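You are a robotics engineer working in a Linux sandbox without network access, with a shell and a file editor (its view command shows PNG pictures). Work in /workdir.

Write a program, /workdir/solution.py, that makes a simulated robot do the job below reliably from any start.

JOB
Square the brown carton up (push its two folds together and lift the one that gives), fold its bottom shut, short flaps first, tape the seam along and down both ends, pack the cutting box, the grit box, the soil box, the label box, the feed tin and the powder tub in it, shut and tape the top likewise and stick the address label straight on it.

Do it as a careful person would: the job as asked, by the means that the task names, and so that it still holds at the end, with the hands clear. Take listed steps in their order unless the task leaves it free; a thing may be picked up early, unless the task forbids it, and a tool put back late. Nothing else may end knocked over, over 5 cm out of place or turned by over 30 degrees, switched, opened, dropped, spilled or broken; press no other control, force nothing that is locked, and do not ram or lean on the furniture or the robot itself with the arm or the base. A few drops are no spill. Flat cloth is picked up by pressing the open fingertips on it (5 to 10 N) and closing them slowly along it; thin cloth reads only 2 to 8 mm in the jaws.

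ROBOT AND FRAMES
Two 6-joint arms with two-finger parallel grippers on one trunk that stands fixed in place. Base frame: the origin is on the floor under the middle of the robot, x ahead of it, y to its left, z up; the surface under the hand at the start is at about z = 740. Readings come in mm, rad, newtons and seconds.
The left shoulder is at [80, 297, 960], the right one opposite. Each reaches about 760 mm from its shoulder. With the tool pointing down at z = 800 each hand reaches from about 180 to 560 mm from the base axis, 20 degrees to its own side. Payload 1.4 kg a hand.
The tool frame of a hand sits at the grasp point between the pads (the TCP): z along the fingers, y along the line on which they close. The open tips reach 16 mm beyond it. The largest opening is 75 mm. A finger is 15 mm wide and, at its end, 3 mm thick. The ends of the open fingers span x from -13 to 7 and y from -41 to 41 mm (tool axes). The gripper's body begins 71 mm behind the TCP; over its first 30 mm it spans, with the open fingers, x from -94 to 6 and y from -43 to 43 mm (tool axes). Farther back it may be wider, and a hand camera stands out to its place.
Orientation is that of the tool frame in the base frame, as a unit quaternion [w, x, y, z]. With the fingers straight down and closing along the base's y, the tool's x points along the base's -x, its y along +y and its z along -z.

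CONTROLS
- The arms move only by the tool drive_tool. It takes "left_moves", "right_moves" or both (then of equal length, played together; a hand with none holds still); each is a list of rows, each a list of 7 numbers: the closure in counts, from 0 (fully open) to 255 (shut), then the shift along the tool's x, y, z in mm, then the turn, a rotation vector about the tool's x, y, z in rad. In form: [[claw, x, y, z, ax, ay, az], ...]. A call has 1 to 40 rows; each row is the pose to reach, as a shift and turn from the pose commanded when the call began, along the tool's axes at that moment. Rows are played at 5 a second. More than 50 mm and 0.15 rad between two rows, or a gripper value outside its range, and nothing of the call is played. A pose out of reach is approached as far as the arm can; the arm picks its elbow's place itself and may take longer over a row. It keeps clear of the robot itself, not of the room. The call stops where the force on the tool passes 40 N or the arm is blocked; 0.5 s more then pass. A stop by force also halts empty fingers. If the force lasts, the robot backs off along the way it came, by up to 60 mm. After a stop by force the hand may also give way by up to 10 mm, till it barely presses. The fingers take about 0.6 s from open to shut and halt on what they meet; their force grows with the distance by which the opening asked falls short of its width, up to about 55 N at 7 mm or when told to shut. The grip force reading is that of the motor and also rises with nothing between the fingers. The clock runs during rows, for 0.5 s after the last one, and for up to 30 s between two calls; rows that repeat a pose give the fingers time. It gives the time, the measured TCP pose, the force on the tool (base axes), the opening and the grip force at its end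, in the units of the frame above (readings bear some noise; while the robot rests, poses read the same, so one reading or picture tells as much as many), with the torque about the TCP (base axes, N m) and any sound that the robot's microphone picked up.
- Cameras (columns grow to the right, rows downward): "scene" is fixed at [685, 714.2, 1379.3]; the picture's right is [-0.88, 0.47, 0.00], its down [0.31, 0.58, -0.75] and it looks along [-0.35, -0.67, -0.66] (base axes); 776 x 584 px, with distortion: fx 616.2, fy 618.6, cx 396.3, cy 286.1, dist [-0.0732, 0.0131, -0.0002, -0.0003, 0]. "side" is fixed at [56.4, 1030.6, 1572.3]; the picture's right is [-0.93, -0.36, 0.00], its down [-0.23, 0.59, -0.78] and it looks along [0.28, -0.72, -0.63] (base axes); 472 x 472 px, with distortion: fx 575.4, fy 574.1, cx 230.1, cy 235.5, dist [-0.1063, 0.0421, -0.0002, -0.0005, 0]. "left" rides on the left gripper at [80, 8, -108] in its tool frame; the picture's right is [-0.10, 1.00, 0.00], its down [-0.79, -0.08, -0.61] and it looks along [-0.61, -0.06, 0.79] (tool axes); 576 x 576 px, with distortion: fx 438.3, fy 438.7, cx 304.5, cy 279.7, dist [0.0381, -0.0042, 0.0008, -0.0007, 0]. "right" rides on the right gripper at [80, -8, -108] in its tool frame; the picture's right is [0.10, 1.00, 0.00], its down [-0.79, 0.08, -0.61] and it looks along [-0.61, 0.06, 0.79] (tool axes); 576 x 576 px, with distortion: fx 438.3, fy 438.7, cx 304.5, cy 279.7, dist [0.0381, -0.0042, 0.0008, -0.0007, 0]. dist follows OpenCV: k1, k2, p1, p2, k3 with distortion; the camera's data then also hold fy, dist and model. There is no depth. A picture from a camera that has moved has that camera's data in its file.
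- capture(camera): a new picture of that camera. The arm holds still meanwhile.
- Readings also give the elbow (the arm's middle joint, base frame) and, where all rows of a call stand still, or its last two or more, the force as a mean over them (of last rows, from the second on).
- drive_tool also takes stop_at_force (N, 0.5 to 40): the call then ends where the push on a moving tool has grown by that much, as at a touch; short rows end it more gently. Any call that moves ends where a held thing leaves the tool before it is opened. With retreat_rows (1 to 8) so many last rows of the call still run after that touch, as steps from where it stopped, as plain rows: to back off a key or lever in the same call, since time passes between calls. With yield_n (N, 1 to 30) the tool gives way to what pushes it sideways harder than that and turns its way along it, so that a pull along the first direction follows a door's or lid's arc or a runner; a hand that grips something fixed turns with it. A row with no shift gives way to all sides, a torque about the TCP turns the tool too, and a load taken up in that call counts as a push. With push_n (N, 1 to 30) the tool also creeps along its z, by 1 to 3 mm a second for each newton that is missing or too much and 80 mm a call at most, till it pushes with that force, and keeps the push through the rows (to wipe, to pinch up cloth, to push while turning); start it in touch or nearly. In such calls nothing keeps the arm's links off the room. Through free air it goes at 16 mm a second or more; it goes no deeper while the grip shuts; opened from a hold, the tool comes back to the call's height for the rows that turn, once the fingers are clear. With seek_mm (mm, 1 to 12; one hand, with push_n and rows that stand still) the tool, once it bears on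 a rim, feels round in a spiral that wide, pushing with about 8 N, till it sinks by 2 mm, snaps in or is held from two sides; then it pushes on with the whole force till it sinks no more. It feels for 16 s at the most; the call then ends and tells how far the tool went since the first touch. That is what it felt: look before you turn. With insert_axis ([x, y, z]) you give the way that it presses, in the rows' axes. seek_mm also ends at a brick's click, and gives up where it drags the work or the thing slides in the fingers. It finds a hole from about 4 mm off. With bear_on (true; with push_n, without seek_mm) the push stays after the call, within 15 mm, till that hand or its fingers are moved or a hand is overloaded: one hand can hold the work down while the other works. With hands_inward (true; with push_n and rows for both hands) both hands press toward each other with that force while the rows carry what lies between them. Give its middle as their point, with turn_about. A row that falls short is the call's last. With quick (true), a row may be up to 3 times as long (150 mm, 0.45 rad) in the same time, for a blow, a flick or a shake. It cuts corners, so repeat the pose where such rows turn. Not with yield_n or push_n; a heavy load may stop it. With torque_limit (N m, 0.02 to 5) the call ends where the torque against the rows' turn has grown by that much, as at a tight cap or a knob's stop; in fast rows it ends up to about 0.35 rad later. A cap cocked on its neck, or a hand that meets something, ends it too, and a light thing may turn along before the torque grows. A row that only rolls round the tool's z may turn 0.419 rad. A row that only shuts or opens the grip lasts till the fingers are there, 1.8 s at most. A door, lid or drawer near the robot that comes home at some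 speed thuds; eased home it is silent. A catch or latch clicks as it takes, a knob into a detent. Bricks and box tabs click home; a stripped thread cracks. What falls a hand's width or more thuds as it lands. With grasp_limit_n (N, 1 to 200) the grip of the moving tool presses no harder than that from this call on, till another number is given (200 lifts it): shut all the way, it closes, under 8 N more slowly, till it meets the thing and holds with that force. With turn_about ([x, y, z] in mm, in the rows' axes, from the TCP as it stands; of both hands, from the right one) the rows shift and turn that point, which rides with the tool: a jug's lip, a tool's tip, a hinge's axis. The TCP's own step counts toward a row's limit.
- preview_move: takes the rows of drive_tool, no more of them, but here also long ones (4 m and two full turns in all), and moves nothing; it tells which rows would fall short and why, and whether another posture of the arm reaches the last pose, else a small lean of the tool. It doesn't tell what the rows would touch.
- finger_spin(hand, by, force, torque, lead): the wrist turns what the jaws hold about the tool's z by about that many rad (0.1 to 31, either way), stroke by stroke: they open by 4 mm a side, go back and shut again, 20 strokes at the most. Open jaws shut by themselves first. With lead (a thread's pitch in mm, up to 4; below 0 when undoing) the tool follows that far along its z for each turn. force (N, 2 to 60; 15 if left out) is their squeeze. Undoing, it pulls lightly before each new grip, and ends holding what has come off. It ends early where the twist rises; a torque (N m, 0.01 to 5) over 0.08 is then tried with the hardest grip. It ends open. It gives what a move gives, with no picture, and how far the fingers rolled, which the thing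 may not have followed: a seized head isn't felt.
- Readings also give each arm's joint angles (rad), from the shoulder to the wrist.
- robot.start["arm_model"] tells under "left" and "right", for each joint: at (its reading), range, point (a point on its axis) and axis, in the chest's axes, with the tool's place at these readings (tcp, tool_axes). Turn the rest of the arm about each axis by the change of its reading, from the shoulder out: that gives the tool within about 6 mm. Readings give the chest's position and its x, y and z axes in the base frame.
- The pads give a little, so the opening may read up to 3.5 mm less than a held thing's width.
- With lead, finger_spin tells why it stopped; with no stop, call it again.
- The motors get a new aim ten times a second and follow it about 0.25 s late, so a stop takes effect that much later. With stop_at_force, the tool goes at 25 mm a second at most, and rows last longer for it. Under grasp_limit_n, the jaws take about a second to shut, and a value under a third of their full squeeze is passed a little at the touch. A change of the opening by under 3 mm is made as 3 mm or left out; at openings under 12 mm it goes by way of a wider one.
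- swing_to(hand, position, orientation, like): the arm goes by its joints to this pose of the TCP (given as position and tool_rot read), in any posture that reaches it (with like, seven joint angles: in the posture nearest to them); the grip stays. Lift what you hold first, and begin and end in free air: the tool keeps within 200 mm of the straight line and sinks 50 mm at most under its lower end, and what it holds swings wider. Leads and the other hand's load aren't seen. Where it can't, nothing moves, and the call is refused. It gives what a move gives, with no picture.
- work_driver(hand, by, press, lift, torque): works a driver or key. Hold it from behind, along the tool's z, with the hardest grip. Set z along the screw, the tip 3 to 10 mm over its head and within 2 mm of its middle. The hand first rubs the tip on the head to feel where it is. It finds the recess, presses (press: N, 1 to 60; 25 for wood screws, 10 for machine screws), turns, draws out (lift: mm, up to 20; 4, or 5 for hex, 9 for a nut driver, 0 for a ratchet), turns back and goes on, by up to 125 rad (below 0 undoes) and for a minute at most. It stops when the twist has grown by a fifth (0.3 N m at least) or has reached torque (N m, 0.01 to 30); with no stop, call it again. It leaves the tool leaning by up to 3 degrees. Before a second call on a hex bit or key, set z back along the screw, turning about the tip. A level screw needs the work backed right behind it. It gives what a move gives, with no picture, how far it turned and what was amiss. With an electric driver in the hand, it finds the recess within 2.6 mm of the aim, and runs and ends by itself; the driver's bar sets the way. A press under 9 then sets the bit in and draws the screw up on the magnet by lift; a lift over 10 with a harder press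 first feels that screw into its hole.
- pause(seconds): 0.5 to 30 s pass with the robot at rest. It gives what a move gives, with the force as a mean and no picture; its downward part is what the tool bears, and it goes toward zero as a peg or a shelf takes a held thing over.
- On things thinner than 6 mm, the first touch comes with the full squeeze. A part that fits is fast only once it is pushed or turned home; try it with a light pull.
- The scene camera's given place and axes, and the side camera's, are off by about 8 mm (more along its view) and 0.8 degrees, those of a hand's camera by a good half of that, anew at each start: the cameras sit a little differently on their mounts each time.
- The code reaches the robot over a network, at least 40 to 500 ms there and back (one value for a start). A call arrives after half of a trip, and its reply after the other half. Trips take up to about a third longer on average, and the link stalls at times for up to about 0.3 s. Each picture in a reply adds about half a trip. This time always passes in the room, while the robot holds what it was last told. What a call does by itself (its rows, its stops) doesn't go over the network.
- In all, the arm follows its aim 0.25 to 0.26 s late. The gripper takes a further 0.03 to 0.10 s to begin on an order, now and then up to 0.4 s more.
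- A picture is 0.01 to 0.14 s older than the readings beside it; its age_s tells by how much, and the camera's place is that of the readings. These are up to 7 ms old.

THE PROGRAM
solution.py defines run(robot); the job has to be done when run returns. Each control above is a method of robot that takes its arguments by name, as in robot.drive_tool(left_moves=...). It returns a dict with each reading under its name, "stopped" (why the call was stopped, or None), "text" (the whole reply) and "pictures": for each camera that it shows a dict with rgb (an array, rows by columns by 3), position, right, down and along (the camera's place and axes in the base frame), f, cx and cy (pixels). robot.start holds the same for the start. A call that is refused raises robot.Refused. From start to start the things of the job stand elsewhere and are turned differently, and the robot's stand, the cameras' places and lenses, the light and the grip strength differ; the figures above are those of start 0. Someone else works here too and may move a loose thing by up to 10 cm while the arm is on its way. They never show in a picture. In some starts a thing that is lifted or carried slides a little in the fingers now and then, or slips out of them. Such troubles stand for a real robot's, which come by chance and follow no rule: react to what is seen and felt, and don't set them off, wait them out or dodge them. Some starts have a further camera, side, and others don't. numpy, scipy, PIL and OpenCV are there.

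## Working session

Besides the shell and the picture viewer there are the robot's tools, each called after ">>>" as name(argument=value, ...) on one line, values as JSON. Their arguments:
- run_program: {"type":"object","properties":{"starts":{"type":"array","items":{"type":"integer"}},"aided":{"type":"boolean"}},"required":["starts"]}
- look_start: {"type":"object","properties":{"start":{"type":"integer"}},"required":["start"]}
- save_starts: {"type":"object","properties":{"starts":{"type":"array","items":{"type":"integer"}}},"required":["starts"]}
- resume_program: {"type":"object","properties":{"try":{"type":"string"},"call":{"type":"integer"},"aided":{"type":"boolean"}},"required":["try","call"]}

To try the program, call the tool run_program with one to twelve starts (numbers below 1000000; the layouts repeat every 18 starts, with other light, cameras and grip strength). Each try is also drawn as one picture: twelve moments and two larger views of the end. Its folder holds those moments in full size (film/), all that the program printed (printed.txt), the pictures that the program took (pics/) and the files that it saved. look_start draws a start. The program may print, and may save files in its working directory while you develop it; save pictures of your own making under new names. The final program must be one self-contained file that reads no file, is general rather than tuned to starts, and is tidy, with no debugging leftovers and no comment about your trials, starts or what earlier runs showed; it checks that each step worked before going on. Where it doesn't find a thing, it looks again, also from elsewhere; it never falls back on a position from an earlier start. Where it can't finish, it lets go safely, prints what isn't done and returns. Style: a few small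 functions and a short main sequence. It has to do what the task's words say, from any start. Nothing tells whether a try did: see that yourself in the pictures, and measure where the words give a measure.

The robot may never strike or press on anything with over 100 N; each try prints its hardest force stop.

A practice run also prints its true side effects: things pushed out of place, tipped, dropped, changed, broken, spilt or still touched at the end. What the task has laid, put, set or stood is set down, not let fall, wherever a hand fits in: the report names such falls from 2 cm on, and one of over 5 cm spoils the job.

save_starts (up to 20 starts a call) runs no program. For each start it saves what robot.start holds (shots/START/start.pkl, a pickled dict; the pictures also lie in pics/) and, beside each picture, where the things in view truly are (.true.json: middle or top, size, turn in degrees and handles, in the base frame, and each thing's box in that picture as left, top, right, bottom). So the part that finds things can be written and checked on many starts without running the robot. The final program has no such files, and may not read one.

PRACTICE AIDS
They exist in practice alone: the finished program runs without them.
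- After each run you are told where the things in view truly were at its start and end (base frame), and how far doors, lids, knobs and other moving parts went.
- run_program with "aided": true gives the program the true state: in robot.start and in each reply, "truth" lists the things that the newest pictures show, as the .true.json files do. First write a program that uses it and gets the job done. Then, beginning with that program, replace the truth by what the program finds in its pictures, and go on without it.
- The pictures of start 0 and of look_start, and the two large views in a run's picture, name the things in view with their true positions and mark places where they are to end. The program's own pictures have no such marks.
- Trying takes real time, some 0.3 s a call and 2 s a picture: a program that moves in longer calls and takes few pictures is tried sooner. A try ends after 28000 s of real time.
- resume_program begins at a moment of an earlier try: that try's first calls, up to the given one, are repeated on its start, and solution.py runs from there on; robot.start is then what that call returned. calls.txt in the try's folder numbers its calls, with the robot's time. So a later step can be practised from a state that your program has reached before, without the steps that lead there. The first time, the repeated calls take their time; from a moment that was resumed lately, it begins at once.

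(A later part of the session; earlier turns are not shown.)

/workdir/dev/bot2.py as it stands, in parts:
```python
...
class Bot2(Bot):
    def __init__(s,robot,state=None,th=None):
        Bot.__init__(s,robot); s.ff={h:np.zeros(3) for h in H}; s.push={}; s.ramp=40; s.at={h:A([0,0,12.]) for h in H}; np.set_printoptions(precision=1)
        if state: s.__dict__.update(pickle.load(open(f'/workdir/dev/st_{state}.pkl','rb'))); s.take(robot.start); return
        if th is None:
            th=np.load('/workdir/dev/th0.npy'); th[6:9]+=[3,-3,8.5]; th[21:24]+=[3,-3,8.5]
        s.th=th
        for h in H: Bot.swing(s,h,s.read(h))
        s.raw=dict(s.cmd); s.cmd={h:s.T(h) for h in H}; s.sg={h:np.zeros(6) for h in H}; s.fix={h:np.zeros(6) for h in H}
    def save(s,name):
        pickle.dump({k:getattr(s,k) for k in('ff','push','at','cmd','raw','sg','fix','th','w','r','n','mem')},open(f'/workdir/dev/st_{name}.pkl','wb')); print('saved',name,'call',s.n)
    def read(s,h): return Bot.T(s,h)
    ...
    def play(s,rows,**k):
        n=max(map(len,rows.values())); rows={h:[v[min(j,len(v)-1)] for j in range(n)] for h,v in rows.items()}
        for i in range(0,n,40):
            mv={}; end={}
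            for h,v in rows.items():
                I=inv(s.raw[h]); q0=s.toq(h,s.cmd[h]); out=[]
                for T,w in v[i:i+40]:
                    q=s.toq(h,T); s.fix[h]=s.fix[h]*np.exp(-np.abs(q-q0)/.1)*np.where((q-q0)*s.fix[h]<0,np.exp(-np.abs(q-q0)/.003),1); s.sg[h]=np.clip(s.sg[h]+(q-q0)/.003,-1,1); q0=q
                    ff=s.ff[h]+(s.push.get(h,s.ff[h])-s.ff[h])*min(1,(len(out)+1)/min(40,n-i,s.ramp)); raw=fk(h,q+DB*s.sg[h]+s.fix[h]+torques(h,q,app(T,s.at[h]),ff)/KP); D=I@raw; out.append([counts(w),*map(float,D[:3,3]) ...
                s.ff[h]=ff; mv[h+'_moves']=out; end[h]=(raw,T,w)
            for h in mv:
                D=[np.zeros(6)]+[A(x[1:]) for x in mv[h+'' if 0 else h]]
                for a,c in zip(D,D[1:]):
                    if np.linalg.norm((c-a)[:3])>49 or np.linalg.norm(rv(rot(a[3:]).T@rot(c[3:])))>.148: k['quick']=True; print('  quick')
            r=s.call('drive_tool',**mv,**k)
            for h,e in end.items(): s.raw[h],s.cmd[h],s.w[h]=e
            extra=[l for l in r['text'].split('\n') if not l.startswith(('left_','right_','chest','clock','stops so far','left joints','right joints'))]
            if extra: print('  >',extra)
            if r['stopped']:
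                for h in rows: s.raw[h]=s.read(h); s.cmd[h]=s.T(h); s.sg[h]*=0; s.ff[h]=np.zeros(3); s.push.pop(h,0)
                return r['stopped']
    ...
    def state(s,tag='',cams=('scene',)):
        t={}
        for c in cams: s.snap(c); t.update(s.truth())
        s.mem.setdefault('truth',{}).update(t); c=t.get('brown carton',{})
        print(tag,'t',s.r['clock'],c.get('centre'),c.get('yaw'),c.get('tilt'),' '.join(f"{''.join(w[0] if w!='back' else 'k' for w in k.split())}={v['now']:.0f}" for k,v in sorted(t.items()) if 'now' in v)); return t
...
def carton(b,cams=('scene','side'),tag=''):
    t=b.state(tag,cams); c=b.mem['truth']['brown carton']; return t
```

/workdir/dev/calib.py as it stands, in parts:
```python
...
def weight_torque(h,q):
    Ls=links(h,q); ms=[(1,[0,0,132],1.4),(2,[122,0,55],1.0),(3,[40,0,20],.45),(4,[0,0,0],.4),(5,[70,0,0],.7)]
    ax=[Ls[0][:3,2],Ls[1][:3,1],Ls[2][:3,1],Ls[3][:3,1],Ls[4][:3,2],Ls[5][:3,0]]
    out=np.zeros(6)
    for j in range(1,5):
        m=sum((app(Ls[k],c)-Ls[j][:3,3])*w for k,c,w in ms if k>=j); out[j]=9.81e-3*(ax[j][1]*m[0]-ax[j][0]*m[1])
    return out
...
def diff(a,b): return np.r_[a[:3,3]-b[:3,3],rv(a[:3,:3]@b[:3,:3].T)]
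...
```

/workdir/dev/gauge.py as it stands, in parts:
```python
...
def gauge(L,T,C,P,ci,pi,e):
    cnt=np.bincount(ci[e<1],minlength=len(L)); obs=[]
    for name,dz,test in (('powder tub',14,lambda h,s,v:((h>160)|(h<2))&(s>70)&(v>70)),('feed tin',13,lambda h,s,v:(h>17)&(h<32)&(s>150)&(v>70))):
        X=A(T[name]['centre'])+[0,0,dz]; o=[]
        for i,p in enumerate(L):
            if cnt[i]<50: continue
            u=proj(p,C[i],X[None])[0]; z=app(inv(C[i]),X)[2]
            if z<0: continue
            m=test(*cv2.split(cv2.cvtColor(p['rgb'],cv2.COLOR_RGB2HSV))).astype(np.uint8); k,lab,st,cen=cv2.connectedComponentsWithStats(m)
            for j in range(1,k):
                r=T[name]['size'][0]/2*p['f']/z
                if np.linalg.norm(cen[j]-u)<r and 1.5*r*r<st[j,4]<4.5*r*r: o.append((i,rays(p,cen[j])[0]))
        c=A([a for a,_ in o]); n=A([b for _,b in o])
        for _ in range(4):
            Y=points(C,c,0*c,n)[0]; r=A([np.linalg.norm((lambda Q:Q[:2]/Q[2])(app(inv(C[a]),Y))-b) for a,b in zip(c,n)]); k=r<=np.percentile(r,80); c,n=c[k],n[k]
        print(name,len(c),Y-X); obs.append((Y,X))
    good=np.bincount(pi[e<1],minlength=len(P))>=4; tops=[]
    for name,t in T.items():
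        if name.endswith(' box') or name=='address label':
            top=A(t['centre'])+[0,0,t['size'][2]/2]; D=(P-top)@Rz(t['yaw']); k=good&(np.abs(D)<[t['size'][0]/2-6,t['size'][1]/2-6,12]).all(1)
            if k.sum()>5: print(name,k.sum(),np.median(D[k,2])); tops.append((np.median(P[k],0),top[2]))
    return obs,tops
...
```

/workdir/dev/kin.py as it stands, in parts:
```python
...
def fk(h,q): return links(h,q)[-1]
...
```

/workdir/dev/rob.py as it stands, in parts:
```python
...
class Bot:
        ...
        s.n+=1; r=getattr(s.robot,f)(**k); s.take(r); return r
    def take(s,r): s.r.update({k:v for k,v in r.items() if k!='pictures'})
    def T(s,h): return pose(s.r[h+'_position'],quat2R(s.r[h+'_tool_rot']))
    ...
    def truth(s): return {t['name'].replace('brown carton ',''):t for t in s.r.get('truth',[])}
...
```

View /workdir/pics/a.png

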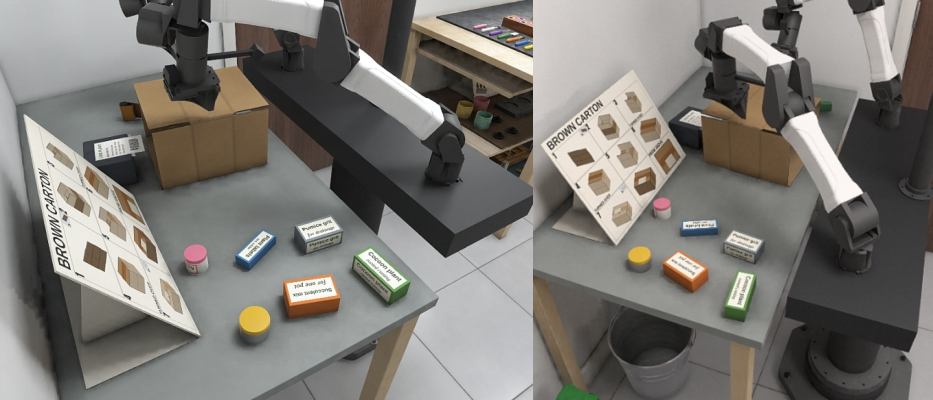

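```bash
mkdir -p /workdir/src && cd /workdir/src && cat > a_geo.py <<'E'
"""Makes up a flat carton, packs it, tapes it and labels it. Lengths are mm, forces N, frames 4x4 matrices."""
import heapq
import itertools
from types import SimpleNamespace as Record

import cv2
import numpy as np
from scipy import ndimage, optimize, sparse
from scipy.spatial.transform import Rotation

A = np.array
X, Y, Z = EYE = np.eye(3)
TABLE = 740.


class Failed(Exception):
    """A step that did not work and cannot be made good."""


# ---------------------------------------------------------------- geometry

def norm(v):
    return np.linalg.norm(v, axis=-1)


def unit(v):
    return np.asarray(v, float) / (norm(v)[..., None] + 1e-12)


def sin(degrees):
    return np.sin(np.radians(degrees))


def cos(degrees):
    return np.cos(np.radians(degrees))


def skew(v):
    return np.cross(EYE, np.asarray(v, float)[..., None, :])


def rot(vector):
    angle, K = norm(vector)[..., None, None], skew(unit(vector))
    return EYE + np.sin(angle) * K + (1 - np.cos(angle)) * K @ K


def rotvec(R):
    return Rotation.from_matrix(R.reshape(-1, 3, 3)).as_rotvec().reshape(R.shape[:-1])


def turn(axis, degrees):
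    return rot(np.radians(degrees)[..., None] * axis)


def angle(a, b):
    """Degrees between two directions."""
    return np.degrees(np.arccos(np.clip((unit(a) * unit(b)).sum(-1), -1, 1)))


def apart(R, S):
    """Degrees between two orientations."""
    return np.degrees(np.arccos(np.clip(((R * S).sum((-1, -2)) - 1) / 2, -1, 1)))


def heading(v):
    return np.degrees(np.arctan2(v[..., 1], v[..., 0]))


def axes(z, x):
    """The orientation with this z axis whose x axis is nearest to x."""
    y = unit(np.cross(z, x))
    return np.stack(np.broadcast_arrays(np.cross(y, unit(z)), y, unit(z)), -1)


def pose(p=(0, 0, 0), R=EYE):
    T = np.zeros(np.broadcast_shapes(np.shape(p)[:-1], R.shape[:-2]) + (4, 4))
    T[..., :3, :3], T[..., :3, 3], T[..., 3, 3] = R, p, 1
    return T


def pos(T):
    return T[..., :3, 3]


def ori(T):
    return T[..., :3, :3]


inv = np.linalg.inv


def times(R, v):
    return (R @ np.asarray(v, float)[..., None])[..., 0]


def apply(T, points):
    return times(ori(T), points) + pos(T)


def moved(T, shift):
    return pose(pos(T) + shift, ori(T))


def placed(point, R, offset):
    """The pose with orientation R whose own point `offset` lies at `point`."""
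    return pose(point - times(R, offset), R)


def between(T, U, part, offset=(0, 0, 0)):
    """Poses on the way from T to U on which their point `offset` goes straight."""
    part = np.asarray(part, float)[..., None]
    R = ori(T) @ rot(part * rotvec(ori(T).swapaxes(-1, -2) @ ori(U)))
    return placed((1 - part) * apply(T, offset) + part * apply(U, offset), R, offset)


def box(T, size):
    return Record(T=T, half=A(size, float) / 2)


# ---------------------------------------------------------------- the arms' build

HANDS = ('left', 'right')
SIDE = {'left': 1, 'right': -1}
DOWN = axes(-Z, -X)
FORWARD = axes(X, -Z)
TIP = A([-1., 0, 16])
JOINTS = ((Z, (60, 0, 960)), (Y, (20, 0, 0)), (Y, (0, 0, 264)), (Y, (245, 0, 60)), (Z, (74, 0, 0)), (X, (0, 0, 0)))
LOW = A([-2.5, -1.536, .3, -1.536, -1.536, -2.059])
HIGH = A([2.5, 2.059, 3.054, 1.536, 1.536, 2.059])
STIFFNESS = A([80, 80, 80, 10, 10, 10.])                  # of the motors, N m / rad
FLEX = np.radians([.05, .05, .03, .35, 1.4, .6])          # behind the motors, rad / N m
FRICTION = np.radians([.27, .57, .55, .45, .48, .39])     # how far a joint trails its command
MASSES = ((1, (0, 0, 132), 1.4), (2, (122, 0, 55), 1.), (3, (40, 0, 20), .45), (4, (0, 0, 0), .4), (5, (70, 0, 0), .7))


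def links(hand, q):
    """The frames of the six links and of the tool."""
    T, frames = pose(300 * SIDE[hand] * Y), []
    for (axis, offset), a in zip(JOINTS, np.moveaxis(q - [0, 0, np.pi / 2, 0, 0, 0], -1, 0)):
        T = T @ pose(offset, rot(a[..., None] * axis))
        frames.append(T)
    return frames + [T @ pose((166.3, 0, -44), FORWARD)]


def joints(hand, T):
    """The joint angles for a tool pose, and their least margin to a limit (below 0: out of reach)."""
    x, y, z = np.moveaxis(apply(T, (-44, 0, -166.3)) - (60, 300 * SIDE[hand], 960), -1, 0)
    swivel = np.arctan2(y, x)
    R = rot(-swivel[..., None] * Z) @ ori(T) @ FORWARD.T
    pitch = np.arctan2(-R[..., 2, 0], R[..., 0, 0])
    out, up, fore = np.hypot(x, y) - 20 - 74 * np.cos(pitch), z + 74 * np.sin(pitch), np.hypot(245, 60)
    bend = np.arccos(np.clip((out ** 2 + up ** 2 - 264 ** 2 - fore ** 2) / (2 * 264 * fore), -1, 1))
    shoulder = np.arctan2(out, up) - np.arctan2(fore * np.sin(bend), 264 + fore * np.cos(bend))
    elbow = bend + np.arctan2(60, 245)
    q = np.stack([swivel, shoulder, elbow, (pitch - shoulder - elbow + 1.5 * np.pi) % (2 * np.pi) - np.pi,
                  np.arcsin(np.clip(R[..., 1, 0], -1, 1)), np.arctan2(-R[..., 1, 2], R[..., 1, 1])], -1)
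    return q, np.minimum(np.minimum(q - LOW, HIGH - q).min(-1), (264 + fore - np.hypot(out, up)) / 100)


def torques(frames, point, force):
    """The joint torques (N m) of a force that acts at a point."""
    return np.stack([(times(ori(T), axis) * np.cross(point - pos(T), force)).sum(-1) / 1000
                     for T, (axis, _) in zip(frames, JOINTS)], -1)


def sag(frames):
    """How far the joints bend under the arm's own weight."""
    return FLEX * sum(torques(frames, apply(frames[k], centre), -9.81 * mass * Z) * (np.arange(6) <= k)
                      for k, centre, mass in MASSES)


def hull(hand, width):
    """Balls that outline an arm, as rows of link, x, y, z and radius."""
    balls = [(1, 0, 0, z, 42) for z in (130, 200, 264)] + [(2, x, 0, 60, 38) for x in (60, 120, 180, 245)]
    balls += [(3, 40, 0, 45, 35), (3, 74, 0, 58, 38), (4, 0, 0, 0, 34), (4, 45, 0, 0, 34),
              (6, 80, 8 * SIDE[hand], -108, 21), (6, 45, 0, -116, 9), (6, 15, 0, -120, 9)]
    balls += [(6, x, y, -80, 10) for x in (-84, -58, -30, -4) for y in (-33, 0, 33)]
    balls += [(6, x, y, -77, 8) for x in (-70, -44, -18) for y in (-64, 64)]
    for z, back, thick in ((14.5, -8, 3), (0, -17, 6), (-20, -30, 9), (-35, -48, 15), (-52, -75, 24)):
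        balls += [(6, x, side * (width + thick) / 2, z, thick / 2) for side in (-1, 1)
                  for x in np.linspace(back + thick / 2, 6 - thick / 2, 2 if z > -10 else 3)]
    return A(balls, float)


def ball_centres(hand, q, balls):
    frames = np.stack(links(hand, q), -3)
    return apply(frames[..., balls[:, 0].astype(int), :, :], balls[:, 1:4])


def clearance(points, boxes):
    """Each point's distance from the table top and the nearest box (below 0: inside)."""
    flat = points.reshape(-1, 3).astype(np.float32)
    least = flat[:, 2] - np.float32(TABLE)
    for b in boxes:
        d = np.abs(ori(b.T).T.astype(np.float32) @ (flat - pos(b.T).astype(np.float32)).T) - b.half[:, None].astype(np.float32)
        least = np.minimum(least, np.sqrt((np.maximum(d, 0) ** 2).sum(0)) + np.minimum(d.max(0), 0))
    return least.reshape(points.shape[:-1])


def spread_orientations():
    k = np.arange(260)
    z = times(turn(Z, 137.508 * k), np.stack([np.sqrt(1 - (k / 130 - .996) ** 2), 0 * k, k / 130 - .996], -1))
    z = z[(z[:, 2] < .2) & (z[:, 0] > -.45)]
    return (axes(z, X + Z + .01 * Y)[:, None] @ turn(Z, np.arange(0, 360, 18))).reshape(-1, 3, 3)


ORIENTATIONS = spread_orientations()
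PLATFORM = box(pose((0, 0, 890)), (300, 860, 60))

E
cat > b_arm.py <<'E'

# ---------------------------------------------------------------- moving the arms

class Arm:
    """One arm: where it truly is, where it is meant to be, and the command that puts it there."""

    def __init__(self, hand):
        self.hand, self.side = hand, SIDE[hand]
        self.error = np.zeros(15)       # joint zeros, place of the foot, seat of the camera
        self.width, self.force = 75., np.zeros(3)
        self.point = TIP                # where the force acts, in the tool's frame
        self.load = []                  # balls round what is held
        self.sense, self.trim = np.zeros(6), np.zeros(6)

    def take(self, reply):
        w, x, y, z = reply[self.hand + '_tool_rot']
        self.read = pose(reply[self.hand + '_position'], Rotation.from_quat([x, y, z, w]).as_matrix())
        self.opening, self.felt = reply[self.hand + '_width'], A(reply[self.hand + '_ft_force'])

    @property
    def T(self):
        q = joints(self.hand, self.read)[0]
        frames = links(self.hand, q)
        bent = sag(frames) - FLEX * torques(frames, apply(self.read, self.point), self.force)
        return moved(links(self.hand, q + self.error[:6] + bent)[-1], self.error[6:9])

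    def angles(self, T, force=np.zeros(3), point=None):
        """The readings that belong to a true pose, the lead that makes a force there, and the margin to the limits."""
        T = moved(T, -self.error[6:9])
        q, margin = joints(self.hand, T)
        frames = links(self.hand, q)
        torque = torques(frames, apply(T, self.point if point is None else point), force)
        q = q - self.error[:6] - sag(frames) + FLEX * torque
        lead = torque / STIFFNESS
        return q, lead, np.minimum(np.minimum(q + lead - LOW, HIGH - q - lead).min(-1), np.maximum(margin, 0) * 3 + margin)

    def balls(self, width=None):
        return np.vstack([hull(self.hand, self.width if width is None else width)] + [(6, *b) for b in self.load])

    def forget(self):
        """After a stop the robot takes the measured pose for its command."""
        self.raw, self.aim = self.read, self.T
        self.force, self.sense, self.trim = np.zeros(3), np.zeros(6), np.zeros(6)

    def commands(self, path, forces):
        """Joint commands along a path that make up for the joints' errors, friction and softness."""
        q, lead, _ = self.angles(path, forces)
        last, rows = self.angles(self.aim, self.force)[0], []
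        for now, push in zip(q, lead):
            step, last = now - last, now
            self.trim = self.trim * np.exp(-np.abs(step) / np.where(step * self.trim < 0, .003, .1))
            self.sense = np.clip(self.sense + step / .003, -1, 1)
            rows.append(now + push + FRICTION * self.sense + self.trim)
        return np.clip(rows, LOW + .01, HIGH - .01)


class Rig:
    """The robot, moved by true poses and by the forces that the hands are to exert."""

    def __init__(self, robot):
        self.robot, self.arms = robot, [Arm(hand) for hand in HANDS]
        self.left, self.right = self.arms
        self.take(robot.start)
        for arm in self.arms:
            self.zero(arm)

    def take(self, reply):
        self.clock = reply.get('clock', getattr(self, 'clock', 0))
        for arm in self.arms:
            if arm.hand + '_position' in reply:
                arm.take(reply)

    def call(self, name, **arguments):
        reply = getattr(self.robot, name)(**arguments)
        self.take(reply)
        return reply

    def other(self, arm):
        return self.right if arm is self.left else self.left

    def wait(self, seconds):
        self.call('pause', seconds=float(np.clip(seconds, .5, 30)))

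    def zero(self, arm):
        """Makes the robot's command known by setting it to the pose that is read."""
        T = arm.read
        x, y, z, w = Rotation.from_matrix(ori(T)).as_quat()
        self.call('swing_to', hand=arm.hand, position=pos(T).tolist(), orientation=[w, x, y, z])
        arm.forget()
        arm.raw = T

    def send(self, commands, **options):
        """Plays joint commands {arm: rows}, with more rows where the steps are long. Tells why it stopped, if it did."""
        poses = {arm: np.concatenate([[arm.raw], links(arm.hand, q)[-1]]) for arm, q in commands.items()}
        steps = np.max([np.maximum(norm(np.diff(pos(T), axis=0)) / 46, apart(ori(T[1:]), ori(T[:-1])) / 8)
                        for T in poses.values()], axis=0)
        index, part = A([(i, (k + 1) / n) for i, n in enumerate(np.floor(steps).astype(int) + 1) for k in range(n)]).T
        for first in range(0, len(index), 40):
            i, moves, ends = index[first:first + 40].astype(int), {}, {}
            for arm, T in poses.items():
                rows = between(T[i], T[i + 1], part[first:first + 40])
                ends[arm], rows = rows[-1], inv(arm.raw) @ rows
                closure = np.full(len(rows), np.clip(255 * (1 - arm.width / 75), 0, 255))
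                moves[arm.hand + '_moves'] = np.c_[closure, pos(rows), rotvec(ori(rows))].tolist()
            reply = self.call('drive_tool', **moves, **options)
            for arm in poses:
                arm.raw = ends[arm]
            if reply['stopped'] or 'out of reach' in reply['text']:
                for arm in poses:
                    arm.forget() if reply['stopped'] else self.zero(arm)
                return reply['stopped'] or 'out of reach'

    def move(self, paths, forces=None, speed=150, rest=0, **options):
        """Moves arms together along {arm: poses}; the {arm: forces} that they exert change from pose to pose."""
        keys, pushes = {}, {}
        for arm, path in paths.items():
            keys[arm] = np.concatenate([[arm.aim], np.reshape(path, (-1, 4, 4))])
            force = (forces or {}).get(arm, arm.force)
            pushes[arm] = np.vstack([arm.force, np.broadcast_to(force, (len(keys[arm]) - 1, 3))])
        spans = np.max([np.max([norm(np.diff(apply(T, arm.point), axis=0)) / speed,
                                apart(ori(T[1:]), ori(T[:-1])) / min(36, 12 + speed / 5),
                                norm(np.diff(pushes[arm], axis=0)) / 12], axis=0) for arm, T in keys.items()], axis=0)
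        clock = np.r_[0, np.cumsum(spans + 1e-6)]
        count = int(np.ceil(clock[-1] * 5))
        u = np.interp(np.arange(1, count + rest + 1) / count * clock[-1], clock, np.arange(len(clock)))
        i = np.minimum(u.astype(int), len(spans) - 1)
        commands = {}
        for arm, T in keys.items():
            force = pushes[arm][i] + (u - i)[:, None] * (pushes[arm][i + 1] - pushes[arm][i])
            commands[arm] = arm.commands(between(T[i], T[i + 1], u - i, arm.point), force)
            arm.aim, arm.force = T[-1], force[-1]
        return self.send(commands, **options)

    def grip(self, arm, width, **options):
        arm.width = width
        return self.move({arm: arm.aim}, rest=3, **options)

    def settle(self, *arms, within=1., tries=4):
        """Corrects what is left of the position error of hands that touch nothing."""
        for _ in range(tries):
            commands = {}
            for arm in arms:
                if max(norm(apply(arm.T, arm.point) - apply(arm.aim, arm.point)), 2 * apart(ori(arm.T), ori(arm.aim))) > within:
                    now = joints(arm.hand, arm.read)[0]
                    want, lead, _ = arm.angles(arm.aim, arm.force)
                    short, lag = want - now, joints(arm.hand, arm.raw)[0] - now - lead
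                    way = np.sign(short)
                    lag = np.where(np.abs(short) > .0008, way * np.maximum(way * lag, .75 * FRICTION), lag - short)
                    arm.sense = np.clip(lag / FRICTION, -1, 1)
                    arm.trim = np.clip(lag - FRICTION * arm.sense, -.04, .04)
                    commands[arm] = arm.commands(A([arm.aim] * 2), arm.force)
            if not commands or self.send(commands):
                return

    def room(self, arm, q, balls, boxes, partner=None):
        """The free distance round each ball of an arm: to the boxes, and to the other arm at a pose (False: leave it out)."""
        centres = ball_centres(arm.hand, q, balls)
        room = clearance(centres, [PLATFORM] + boxes)
        if partner is not False:
            other = self.other(arm)
            theirs = other.balls()
            theirs = theirs[theirs[:, 4] > 4]
            points = ball_centres(other.hand, joints(other.hand, other.aim if partner is None else partner)[0], theirs)
            squares = (centres ** 2).sum(-1)[..., None] - 2 * centres @ points.T + (points ** 2).sum(-1)
            room = np.minimum(room, (np.sqrt(np.abs(squares)) - theirs[:, 4]).min(-1) - 8)
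        return room - balls[:, 4]

    def strain(self, arm, poses, boxes, force=np.zeros(3), width=None, partner=None, point=None):
        """A cost for each pose: near 0 with room to spare, over 20 at a joint's limit or in a collision."""
        point = arm.point if point is None else point
        q, _, margin = arm.angles(poses, force, point)
        cost = (np.maximum(0, .22 - margin) / .09) ** 2 + 50 * (margin < .02)
        balls = arm.balls(width)
        reach = np.where(balls[:, 0] < 6, 200, np.hypot(balls[:, 1] - point[0], balls[:, 3] - point[2]))
        balls, need, fit = balls[reach > 22], np.minimum(20, reach[reach > 22] / 5), margin > 0
        if fit.any():
            room = (self.room(arm, q[fit] + arm.error[:6], balls, boxes, partner) / need).min(-1)
            cost[fit] += 8 * np.maximum(0, 1 - room) ** 2 + 12 * (room < 0)
        return cost

    def travel(self, arm, goal, boxes, speed=200):
        """Takes an arm round the boxes and the other arm to a pose."""
        ends = A([arm.aim, goal])
        lifts = [moved(ends, lift * Z - back * ends[:, :3, 2]) for lift, back in ((0, 60), (70, 0), (140, 0), (130, 80), (240, 0))]
        spots = [pose((x, y * arm.side, z), turn(Y, -50) @ DOWN) for x in (330, 450) for y in (150, 380) for z in (1000, 1150)]
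        nodes, margin = joints(arm.hand, np.concatenate([ends, *lifts, spots]))
        nodes = np.vstack([np.clip(nodes[:2], LOW, HIGH), nodes[2:][margin[2:] > .05]])
        balls = arm.balls()
        need = np.minimum(22, self.room(arm, nodes[:2], balls, boxes) - 1)
        origin = ball_centres(arm.hand, nodes[:2], balls)

        def leg(i, j):
            size = np.abs(nodes[i] - nodes[j]).max()
            return np.linspace(nodes[i], nodes[j], int(size / .04) + 2)

        def cost(i, j):
            q = leg(i, j)
            gone = norm(ball_centres(arm.hand, q, balls)[:, None] - origin)
            lack = np.minimum(22, (need + gone / 6).min(1)) - self.room(arm, q, balls, boxes)
            return np.maximum(0, lack.max(-1)).sum() / 4

        queue, done = [(0, True, (0,))], set()
        while True:
            total, checked, route = heapq.heappop(queue)
            if route[-1] in done:
                continue
            if not checked:
                heapq.heappush(queue, (total + cost(*route[-2:]), True, route))
            elif route[-1] == 1:
                break
            else:
                done.add(route[-1])
                for j in set(range(len(nodes))) - done:
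                    heapq.heappush(queue, (total + .1 + norm((nodes[j] - nodes[route[-1]]) * [1, 1, 1, .6, .6, .3]), False, route + (j,)))
        path = links(arm.hand, np.vstack([leg(i, j)[1:] for i, j in zip(route, route[1:])]))[-1]
        path[-1] = goal
        return self.move({arm: path}, speed=speed)


def smoothest(orientations, costs, stiffness=1.):
    """Picks one orientation for each stage so that their costs and the turns between them are least."""
    keep = [np.argsort(c)[:500] for c in costs]
    options = [np.broadcast_to(orientations, (len(costs),) + orientations.shape[-3:][-3:])[i][k] for i, k in enumerate(keep)]
    total, back = costs[0][keep[0]], []
    for before, now, c, k in zip(options, options[1:], costs[1:], keep[1:]):
        turns = 3 - now.reshape(-1, 9) @ before.reshape(-1, 9).T
        ways = total + 15 * stiffness * turns
        back.append(ways.argmin(1))
        total = ways.min(1) + c[k]
    picks = [total.argmin()]
    for b in back[::-1]:
        picks.insert(0, b[picks[0]])
    return A([o[i] for o, i in zip(options, picks)]), max(c[k[i]] for c, k, i in zip(costs, keep, picks))

E
cat > c_model.py <<'E'

# ---------------------------------------------------------------- the carton's build

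LENGTH, WIDTH, HEIGHT, FLAP, CARD = 240., 170., 101., 86., 3.5


class Carton:
    """x runs along the long walls, z along the tube. The flaps are counted +x, +y, -x, -y, first at the +z end."""

    def __init__(self, T, corner=90., flaps=(0,) * 8):
        self.T, self.corner, self.flaps = T, corner, A(flaps, float)

    def but(self, **changes):
        return Carton(**{**vars(self), **changes})

    def folded(self, angles):
        flaps = self.flaps.copy()
        flaps[list(angles)] = list(angles.values())
        return self.but(flaps=flaps)

    def wall(self, k):
        """A wall's frame: at its middle, x outward, z along the tube."""
        across = A([cos(self.corner), sin(self.corner), 0])
        middle, out = (WIDTH / 2 * across, Y) if k % 2 else (LENGTH / 2 * X, np.cross(across, Z))
        sign = 1 if k % 4 < 2 else -1
        return self.T @ pose(sign * (middle + CARD / 2 * out), axes(Z, sign * out))

    def flap(self, k, bend=None):
        """A flap's frame: at the middle of its crease, x outward, z toward its free edge."""
        end = pose(R=turn(X, 180. * (k > 3))) @ pose((0, 0, HEIGHT / 2 - (0 if k % 2 else 4)))
        return self.wall(k) @ end @ pose(R=turn(Y, -(self.flaps[k] if bend is None else bend)))

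    def panels(self):
        spans = (WIDTH, LENGTH) * 4
        walls = [box(self.wall(k), (CARD, spans[k], HEIGHT - (0 if k % 2 else 8))) for k in range(4)]
        return walls + [box(self.flap(k) @ pose(FLAP / 2 * Z), (CARD, spans[k] - 6, FLAP)) for k in range(8)]

E
cat > /workdir/dev/lib.py <<'E'
import glob,pickle,time,os
for f in sorted(glob.glob('/workdir/src/[a-y]_*.py')): exec(compile(open(f).read(),f,'exec'))
np.set_printoptions(precision=1,suppress=True,linewidth=170)
exec(compile(open('/workdir/dev/aid.py').read(),'aid.py','exec'))
E
cat > /workdir/dev/aid.py <<'E'
# practice helpers
_call=Rig.call
def call(s,name,**k):
    s.n=getattr(s,'n',0)+1; r=_call(s,name,**k); s.last=r
    for t in r.get('truth',[]) if r.get('pictures') else []: s.__dict__.setdefault('truth',{})[t['name'].replace('brown carton ','')]=dict(t,n=s.n)
    if name=='drive_tool':
        extra=[l for l in r['text'].split('\n') if not l.startswith(('left_','right_','chest','clock','stops so far','left joints','right joints'))]
        if extra: print('  >',s.n,str(extra)[:260])
    return r
Rig.call=call
def save(rig,name,**more):
    d={k:v for k,v in vars(rig).items() if k not in('robot','last','shots')}; pickle.dump((d,more),open(f'/workdir/dev/st_{name}.pkl','wb')); print('saved',name,'call',rig.n)
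def load(robot,name):
    d,more=pickle.load(open(f'/workdir/dev/st_{name}.pkl','rb')); rig=Rig.__new__(Rig); rig.__dict__.update(d); rig.robot=robot; rig.take(robot.start); return rig,Record(**more)
def start0(robot):
    rig=Rig(robot); th=np.load('/workdir/dev/th0.npy'); th[6:9]+=[3,-3,8.5]; th[21:24]+=[3,-3,8.5]
    rig.truth={t['name'].replace('brown carton ',''):dict(t,n=0) for t in robot.start.get('truth',[])}
    for a,y in zip(rig.arms,(th[:15],th[15:30])): a.error=y; a.aim=a.T
    return rig
def snap(rig,c):
    p=rig.call('capture',camera=c)['pictures'][c]; p['cam']=c; rig.__dict__.setdefault('shots',[]).append(p); return p
def sheet(ps,cols=4,h=400,name='a',crop=None):
    ims=[]
    for p in ps:
        i=p['rgb'][...,::-1]
        if crop and p.get('cam') in crop: x0,y0,x1,y1=crop[p['cam']]; i=i[y0:y1,x0:x1]
        ims.append(cv2.resize(np.ascontiguousarray(i),(i.shape[1]*h//i.shape[0],h),interpolation=cv2.INTER_AREA))
    rows=[np.hstack(ims[i:i+cols]) for i in range(0,len(ims),cols)]; w=max(r.shape[1] for r in rows)
    cv2.imwrite(f'/workdir/pics/{name}.png',np.vstack([np.pad(r,((0,0),(0,w-r.shape[1]),(0,0))) for r in rows]))
def brief(rig,tag='',*arms):
    print(f'{tag} [{rig.n} {rig.clock:.0f}s]',' | '.join(f"{a.hand[0]} {apply(a.T,a.point).round()} e{(apply(a.T,a.point)-apply(a.aim,a.point)).round()} r{apart(ori(a.T),ori(a.aim)):.0f} F{a.felt.round()} w{a.opening:.0f}" for a in arms or rig.arms))
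def truth_carton(t,like=None):
    """z toward the bottom end, x along A->D"""
    th=[v['now'] if k!='back wall' else 180-v['now'] for k,v in t.items() if k.endswith('wall')]
    th=np.mean(th) if th else like.corner if like else 2
    c=Carton(pose(),th); P=[];Q=[]
    for k,n in enumerate(('right','back','left','front')):
        key=n+' wall' if n!='front' else 'brown carton'
        if key in t: P.append(pos(c.wall(k))); Q.append(t[key]['centre'])
        for j,e in ((k,'bottom'),(k+4,'top')):
            if f'{n} {e} flap' in t:
                v=t[f'{n} {e} flap']; c.flaps[j]=v['now']; P+=[pos(c.flap(j)),apply(c.flap(j),43*Z)]; Q+=[v['pivot'],v['centre']]
    P,Q=A(P),A(Q); R=Rotation.align_vectors(Q-Q.mean(0),P-P.mean(0))[0].as_matrix(); c.T=pose(Q.mean(0)-R@P.mean(0),R); return c
def true_carton(rig,tag=None,cams=('scene','side'),keep=True):
    n=rig.n
    for c in cams: snap(rig,c)
    if not keep: del rig.shots[-len(cams):]
    t={k:v for k,v in rig.truth.items() if v['n']>n or not cams}; c=truth_carton(t)
    for j in range(8):
        k=('right','back','left','front')[j%4]+(' bottom flap',' top flap')[j//4]
        if k not in t and k in rig.truth: c.flaps[j]=rig.truth[k]['now']
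    if tag is not None: print(f'{tag} [{rig.n} {rig.clock:.0f}s] at',pos(c.T).round(),'x',(100*c.T[:3,0]).round(),'z',(100*c.T[:3,2]).round(),f'corner {c.corner:.0f}',c.flaps.round())
    return c
def true_boxes(rig,skip=()):
    out=[]
    for k,t in rig.truth.items():
        if k in skip or 'size' not in t or 'centre' not in t or k=='brown carton': continue
        R=turn(Z,float(t['yaw']))
        if k=='address label': out.append(box(pose(A(t['centre'])-38*Z,R),(100,120,76)))
        elif k=='leaflet': out.append(box(pose(t['centre'],R@turn(X,-28.)),(420,6,300)))
        else: out.append(box(pose(t['centre'],R),t['size']))
    return out
E
cd /workdir/dev; python - <<'E'
from lib import *
import kin, calib, json
q=A([.3,.5,1.2,.4,-.5,.7]); T=links('left',q)[-1]; print(np.abs(T-kin.fk('left',q)).max(), joints('left',T), np.degrees(sag(links('left',q)))*10, np.degrees(calib.SAG*calib.weight_torque('left',q))*10, len(ORIENTATIONS))
for s in (0,13):
  t={}
  for f in glob.glob(f'/workdir/shots/{s}/pics/*.true.json'): t.update({x['name'].replace('brown carton ',''):x for x in json.load(open(f))['things']})
  c=truth_carton(t); print(c.T,c.corner,[pos(c.wall(k)) for k in range(4)]); print(t.get('leaflet'),t.get('green tape gun'))
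E
```

```text
4.878302206634544e-10 (array([ 0.3,  0.5,  1.2,  0.4, -0.5,  0.7]), np.float64(0.5828516672916254)) [ 0.   5.2  1.9  4.4  1.6 -0. ] [0.  5.2 1.9 4.4 1.6 0. ] 2220
[[ -0.    0.   -1.  428.5]
 [ -1.    0.    0.  -63.7]
 [  0.    1.    0.  747.1]
 [  0.    0.    0.    1. ]] 2.0 [array([ 427.8, -183.8,  745.5]), array([ 428. , -148.6,  751.9]), array([429.2,  56.4, 748.7]), array([429. ,  21.2, 742.3])]
None None
[[  -0.     0.    -1.   524.7]
 [  -1.    -0.     0.  -220. ]
 [  -0.     1.     0.   747. ]
 [   0.     0.     0.     1. ]] 2.0 [array([ 524.7, -340.1,  745.2]), array([ 524.7, -304.9,  751.7]), array([524.7, -99.9, 748.8]), array([ 524.7, -135.1,  742.3])]
None None
```

```bash
cd /workdir; grep -h -o '{"name": "leaflet[^}]*}' -r shots runs --include=*.json --include=*.txt | head -2;  grep -h -o '{"name": "green tape gun[^}]*}' -r shots --include=*.json | head -1
cat > src/f_square.py <<'E'

# ---------------------------------------------------------------- squaring up

TIP_CORNERS = A([(x, y, 16) for x in (-8, 6) for y in (-3, 3)], float)


def lying(fold, across, corner, tilt=0.):
    """The carton with its left fold at `fold`, opened to `corner` and tipped to the left by `tilt`."""
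    R = axes(np.cross(across, Z), across) @ turn(Z, tilt)
    return Carton(pose(fold + R @ (LENGTH / 2 * X + WIDTH / 2 * A([cos(corner), sin(corner), 0])), R), corner)


def folds(carton):
    """The left and the right fold of a lying carton."""
    half = LENGTH / 2 * X + WIDTH / 2 * A([cos(carton.corner), sin(carton.corner), 0])
    return apply(carton.T, -half), apply(carton.T, half)


def leading_edge(R, way):
    """The point of the shut fingertips that is foremost along a way."""
    ahead = TIP_CORNERS @ times(R.swapaxes(-1, -2), way)[..., None]
    weights = np.exp(2 * (ahead - ahead.max(-2, keepdims=True)))
    return (weights * TIP_CORNERS).sum(-2) / weights.sum(-2)


def fingertip_path(rig, arm, stages, stiffness=1.):
    """Poses for the shut fingertips through stages of (point, force, boxes, cost of each orientation)."""
    costs = []
    for point, force, boxes, liking in stages:
        cost, fair = liking + 100., liking < 25
        cost[fair] = liking[fair] + rig.strain(arm, placed(point, ORIENTATIONS[fair], TIP), boxes, force, 0, False, TIP)
        costs.append(cost)
    turns, worst = smoothest(ORIENTATIONS, costs, stiffness)
    print('   path', arm.hand, round(worst, 1), [(int(heading(R[:, 2])), int(angle(R[:, 2], -Z)), int(heading(R[:, 0]))) for R in turns])  # DEV
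    return placed(A([s[0] for s in stages]), turns, TIP)


def pointing(direction, slack):
    return (angle(ORIENTATIONS[:, :, 2], direction) / slack) ** 2


def poking(way, height):
    """How ill each orientation suits a poke at a height, with the fingertips on the table."""
    edge = times(ORIENTATIONS, leading_edge(ORIENTATIONS, way))
    rise = edge[:, 2] - (ORIENTATIONS[:, 2] @ TIP_CORNERS.T).min(-1)
    behind = times(ORIENTATIONS, leading_edge(ORIENTATIONS, way)) @ way - (ORIENTATIONS @ A([(-17, -6, 0), (-17, 6, 0), (6, -6, 0), (6, 6, 0)]).T).transpose(0, 2, 1).dot(way).max(-1)
    return ((rise - height) / .7) ** 2 + np.maximum(0, 4 - behind) ** 2


def open_up(rig, flat, room):
    """Pushes the folds together and lifts the right one until the carton is about square."""
    left, right = rig.arms
    start, across = folds(flat)[0], unit(flat.T[:3, 0] * [1, 1, 0])
    corners = (2, 12, 25, 40, 55, 72, 88)
    stages = [lying(start + across * WIDTH * (1 - cos(c)) * .9, across, c) for c in corners]
    near, far = np.moveaxis(A([folds(c) for c in stages]), 1, 0)
    push = A([22, 18, 9, 8, 8, 7, 5])[:, None] * unit(near - far)
    push -= A([0, 3, 4, 4, 4, 5, 7])[:, None] * A([cos(c) * across + sin(c) * Z for c in corners])
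    resist = -(push @ across)[:, None] * across - A([3, 3, 3, 2, 1, 0, 0])[:, None] * Z
    near[:, 2] = TABLE + A([2, 2, 2, 2, 3, 5, 8])
    far[0, 2] = TABLE + 5
    likes = [poking(across, 3.8)] * 2 + [pointing(across - Z, 30)] * 5
    held = fingertip_path(rig, left, [(p, f, room + c.panels(), k) for p, f, c, k in zip(near, resist, stages, likes)], 3)
    likes = [poking(-across, 10.)] * 2 + [pointing(-across * k - Z, 15) for k in (.8, .8, .7, .6, .4)]
    lifted = fingertip_path(rig, right, [(p, f, room + c.panels(), k) for p, f, c, k in zip(far, push, stages, likes)], 3)
    for arm, path, way in ((left, held, across), (right, lifted, -across)):
        arm.width, arm.point = 0, leading_edge(ori(path[0]), way)
        rig.travel(arm, moved(path[0], 25 * Z - 16 * way), room + flat.panels())
    rig.move({left: moved(held[0], -16 * across), right: moved(lifted[0], 16 * across)}, speed=60)
    rig.move({left: left.aim, right: right.aim}, {left: -3 * Z, right: -3 * Z}); brief(rig, 'down')  # DEV
    far[0, 2] = TABLE + 10
    lifted = placed(far, ori(lifted), right.point)
    rig.move({left: held[0], right: lifted[0]}, {left: 4 * across - 3 * Z, right: -4 * across - 3 * Z}, speed=30); brief(rig, 'in')  # DEV
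    rig.move({left: held[0], right: lifted[0]}, {left: resist[0], right: push[0]}); brief(rig, 'squeeze')  # DEV
    rig.move({left: held[1], right: lifted[1]}, {left: resist[1], right: push[1]}, speed=25); brief(rig, 'lift'); true_carton(rig, 'lift')  # DEV
    rig.move({left: held[2:], right: lifted[2:]}, {left: resist[2:], right: push[2:]}, speed=50); brief(rig, 'up'); true_carton(rig, 'up')  # DEV
    rig.move({left: moved(left.aim, 30 * Z - 30 * across), right: right.aim}, {left: 0 * Z, right: -12 * Z - 2 * across}, speed=50)
    brief(rig, 'alone')  # DEV


def over_bend(rig, carton, room, seconds):
    """Presses the carton past square until it lies on its left wall, holds it there and lets it spring back."""
    left, right = rig.arms
    start, across = folds(carton)[0], unit(carton.T[:3, 0] * [1, 1, 0])
    plan = ((carton.corner, 0, 0), (112, 0, 0), (135, 0, 0), (135, 22, 20), (135, 45, 40), (120, 60, 40), (105, 75, 40), (88, 92, 40))
    stages = [lying(start + slide * across, across, corner, tilt) for corner, tilt, slide in plan]
    points = [apply(c.wall(1), (CARD / 2, LENGTH / 2 - 85, 0)) for c in stages]
    forces = A([(-1, 7), (-1, 7), (0, 7), (1, 7), (2, 7), (1, 3), (.5, .5), (0, 0)]) @ A([across, -Z])
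    path = fingertip_path(rig, left, [(p, f, room + c.panels(), pointing(-c.wall(1)[:3, 0], 40)) for p, f, c in zip(points, forces, stages)])
    left.point = TIP
    rig.travel(left, moved(path[0], 25 * Z), room + carton.panels())
    rig.move({left: [path[0]] * 2}, {left: [0 * Z, forces[0]]}, speed=50); brief(rig, 'on top')  # DEV
    rig.move({left: path[1], right: [moved(right.aim, 5 * across)]}, {left: forces[1], right: 0 * Z}, speed=50)
    rig.move({right: moved(right.aim, 50 * across + 60 * Z)}); true_carton(rig, 'handed')  # DEV
    rig.move({left: path[2:5]}, {left: forces[2:5]}, speed=70); brief(rig, 'bent'); true_carton(rig, 'bent')  # DEV
    rig.wait(seconds)
    rig.move({left: path[5:]}, {left: forces[5:]}, speed=50); brief(rig, 'rel')  # DEV
    rig.move({left: moved(left.aim, 25 * Z - 40 * across)})
    return stages[-1].but(corner=90.)

E
cat > dev/exp.py <<'E'
from lib import *
def run(robot):
    rig=start0(robot); flat=true_carton(rig,'flat',keep=False); snap(rig,'right'); snap(rig,'left'); del rig.shots[:]; room=true_boxes(rig); print(list(rig.truth))
    try:
        open_up(rig,flat,room); c=true_carton(rig,'alone'); save(rig,'sq',room=room)
        over_bend(rig,c,room,16); c=true_carton(rig,'free'); save(rig,'lie',room=room,c=c)
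    finally: sheet([p for p in rig.shots if p['cam']=='scene'],3,360,crop={'scene':(100,0,600,420)})
E
rm -f dev/log.txt pics/a.png
```

```text
{"name": "green tape gun", "centre": [459.0, -461.0, 769.0], "size": [307.0, 125.0, 58.0], "yaw": 10.0, "tilt": 0, "foot_top_z": [740.0, 798.0], "handles": [[370.0, -494.0, 769.0]], "box": [69, 111, 160, 159]}
```

>>> run_program(starts=[0], aided=true)

```text
start 0: the program ran to its end; ended at 56 s after 35 calls; force stops 1, the hardest at 40 N; side effects: none; picture: runs/030_start0/film.png
truly, at the start (base frame, mm): brown carton middle [429.0, 21.0, 742.0], turned -90.0 degrees; cutting box middle [272.0, 385.0, 760.0], turned 95.0 degrees; brown carton inside top [384.0, 21.0, 828.0], turned -90.0 degrees; grit box middle [316.0, 240.0, 759.0], turned 174.0 degrees; soil box middle [412.0, 363.0, 760.0], turned -18.0 degrees; label box middle [443.0, 209.0, 752.0], turned 26.0 degrees; feed tin middle [526.0, 367.0, 759.0], turned 14.0 degrees; powder tub middle [561.0, 184.0, 760.0], turned 93.0 degrees; address label middle [611.0, -191.0, 815.0], turned -98.0 degrees; brown carton front bottom flap middle [335.0, 22.0, 742.0], turned to 0.0 degrees (shut 90.0, open 0.0); brown carton left bottom flap middle [339.0, 57.0, 749.0], turned to 0.0 degrees (shut 90.0, open 0.0); brown carton back bottom flap middle [334.0, -148.0, 752.0], turned to 0.0 degrees (shut 90.0, open 0.0); brown carton left wall middle [429.0, 56.0, 749.0], turned to 2.0 degrees (shut 90.0, open 0.0); brown carton back wall middle [428.0, -149.0, 752.0], turned to 178.0 degrees (shut 90.0, open 0.0); brown carton left top flap middle [519.0, 56.0, 749.0], turned to 0.0 degrees (shut 90.0, open 0.0); brown carton front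 top flap middle [523.0, 21.0, 742.0], turned to 0.0 degrees (shut 90.0, open 0.0)
truly, at the end (base frame, mm): brown carton middle [415.0, 11.0, 742.0], turned -89.0 degrees; cutting box middle [272.0, 385.0, 760.0], turned 95.0 degrees; brown carton inside top [370.0, 11.0, 828.0], turned -89.0 degrees; grit box middle [316.0, 240.0, 759.0], turned 174.0 degrees; soil box middle [412.0, 363.0, 760.0], turned -18.0 degrees; label box middle [482.0, 259.0, 752.0], turned 27.0 degrees; feed tin middle [526.0, 367.0, 759.0], turned 14.0 degrees; powder tub middle [561.0, 184.0, 760.0], turned 93.0 degrees; address label middle [611.0, -191.0, 815.0], turned -98.0 degrees; green tape gun middle [395.0, -446.0, 769.0], turned 19.0 degrees; brown carton right wall middle [417.0, -194.0, 750.0], turned to 5.6 degrees (shut 90.0, open 0.0); brown carton back wall middle [416.0, -158.0, 762.0], turned to 174.4 degrees (shut 90.0, open 0.0); brown carton right top flap middle [507.0, -193.0, 751.0], turned to 0.8 degrees (shut 90.0, open 0.0); brown carton back top flap middle [510.0, -157.0, 763.0], turned to -0.7 degrees (shut 90.0, open 0.0); brown carton back bottom flap middle [322.0, -159.0, 762.0], turned to -0.1 degrees (shut 90.0, open 0.0); brown carton left wall middle [415.0, 47.0, 754.0], turned to 5.6 degrees (shut 90.0, open 0.0)
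truly, parts that move: brown carton front bottom flap turns from 90 (shut) to 0 (open) degrees: 0 at the start, 0 to 1 on the way, 1 at the end; brown carton left bottom flap turns from 90 (shut) to 0 (open) degrees: 0 at the start, -0.6 to 0 on the way, -0.6 at the end; brown carton back bottom flap turns from 90 (shut) to 0 (open) degrees: 0 at the start, -0.1 to 0 on the way, -0.1 at the end; brown carton left wall turns from 90 (shut) to 0 (open) degrees: 2 at the start, 2 to 51.9 on the way, 5.6 at the end; brown carton back wall turns from 90 (shut) to 0 (open) degrees: 178 at the start, 128.1 to 178 on the way, 174.4 at the end; brown carton left top flap turns from 90 (shut) to 0 (open) degrees: 0 at the start, 0 to 0.1 on the way, 0.1 at the end; brown carton front top flap turns from 90 (shut) to 0 (open) degrees: 0 at the start, 0 to 0.4 on the way, 0.4 at the end; brown carton right top flap turns from 90 (shut) to 0 (open) degrees: -0 at the start, -0 to 0.8 on the way, 0.8 at the end
```

```bash
cd /workdir/dev; cut -c1-400 log.txt
```

```text
flat [4 2s] at [428. -64. 747.] x [  -1. -100.    0.] z [-100.    1.    0.] corner 2 [0. 0. 0. 0. 0. 0. 0. 0.]
['brown carton', 'cutting box', 'inside', 'grit box', 'soil box', 'label box', 'feed tin', 'powder tub', 'address label', 'front bottom flap', 'left bottom flap', 'back bottom flap', 'left wall', 'back wall', 'left top flap', 'front top flap']
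   path left 1.7 [(-64, 23, -142), (-64, 23, -142), (-64, 23, -142), (-64, 23, -142), (-64, 23, -142), (-77, 35, -153), (-77, 35, -153)]
   path right 0.5 [(80, 41, -140), (80, 41, -140), (80, 41, -140), (80, 41, -140), (92, 31, -137), (92, 31, -137), (92, 31, -137)]
down [10 10s] l [425. 151. 744.] e[-1. -0.  0.] r0 F[2. 1. 7.] w0 | r [ 428. -281.  749.] e[-1. -2. -1.] r0 F[0. 0. 4.] w0
in [11 11s] l [423. 135. 744.] e[-3.  0. -0.] r1 F[-3.  5.  3.] w0 | r [ 426. -272.  748.] e[-1. -3. -2.] r0 F[ 3. -8.  2.] w0
squeeze [12 14s] l [426. 141. 739.] e[ 0.  7. -5.] r2 F[-1. 24.  3.] w0 | r [ 427. -279.  744.] e[ -0. -10.  -6.] r3 F[  1. -25.   1.] w0
lift [13 15s] l [428. 140. 739.] e[ 2.  8. -4.] r2 F[-2. 23.  4.] w0 | r [ 432. -277.  774.] e[ 5. -8. -6.] r3 F[  1. -20.   2.] w0
lift [15 15s] at [431. -65. 761.] x [   1. -100.   -0.] z [-100.   -1.    0.] corner 12 [-0.  0.  0.  0. -0.  0.  0.  0.]
  > 16 ['stopped in row 12 (left hand): the force on the tool passed its limit at 40 N (the readings are from after the stop); the commanded pose is now the measured one']
up [16 19s] l [423.  87. 744.] e[-1. -3.  2.] r1 F[-0.  2.  1.] w0 | r [ 430. -254.  879.] e[-0. -0. -2.] r0 F[-2. -1. -0.] w0
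up [18 19s] at [428. -82. 811.] x [   1. -100.    0.] z [-100.   -1.   -0.] corner 52 [-0.  0.  0.  0. -0.  0.  0.  0.]
alone [19 21s] l [420. 118. 769.] e[-3. -2. -3.] r1 F[ 2. -1. -2.] w0 | r [ 422. -257.  851.] e[ -9.  -3. -30.] r4 F[-2.  1.  1.] w0
alone [21 21s] at [422. -96. 778.] x [   2. -100.   -0.] z [-100.   -2.   -3.] corner 21 [ 0.  0.  0.  0. -0.  0.  0.  0.]
saved sq call 21
   path left 0.8 [(-64, 23, -158), (-64, 23, -158), (-64, 23, -158), (-77, 35, -168), (-89, 44, -178), (-82, 56, -175), (-82, 56, -175), (-82, 56, -175)]
on top [23 26s] l [ 413. -123.  788.] e[-12.  17. -24.] r5 F[ 1. -1.  1.] w0 | r [ 421. -257.  851.] e[ -9.  -3. -30.] r4 F[ 0. -0.  1.] w0
handed [27 32s] at [415. -73. 752.] x [   1. -100.   -0.] z [-100.   -1.   -0.] corner 6 [ 0.  0. -1.  1. -0.  0.  0.  0.]
bent [28 35s] l [416. 179. 788.] e[ -3.   3. -21.] r3 F[-4.  0.  1.] w0 | r [ 430. -306.  938.] e[-1.  3. -2.] r2 F[-2.  0. -1.] w0
bent [30 35s] at [415. -73. 752.] x [   1. -100.   -0.] z [-100.   -1.   -0.] corner 6 [ 0.  0. -1.  1. -0.  0.  0.  0.]
rel [32 55s] l [416. 238. 829.] e[-1. -2. -3.] r1 F[ 0. -0. -2.] w0 | r [ 431. -307.  939.] e[-0.  2. -1.] r2 F[-1.  0.  1.] w0
free [35 56s] at [416. -73. 752.] x [   1. -100.   -0.] z [-100.   -1.   -0.] corner 6 [ 0. -0. -1.  1. -0. -1.  0.  0.]
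saved lie call 35
```

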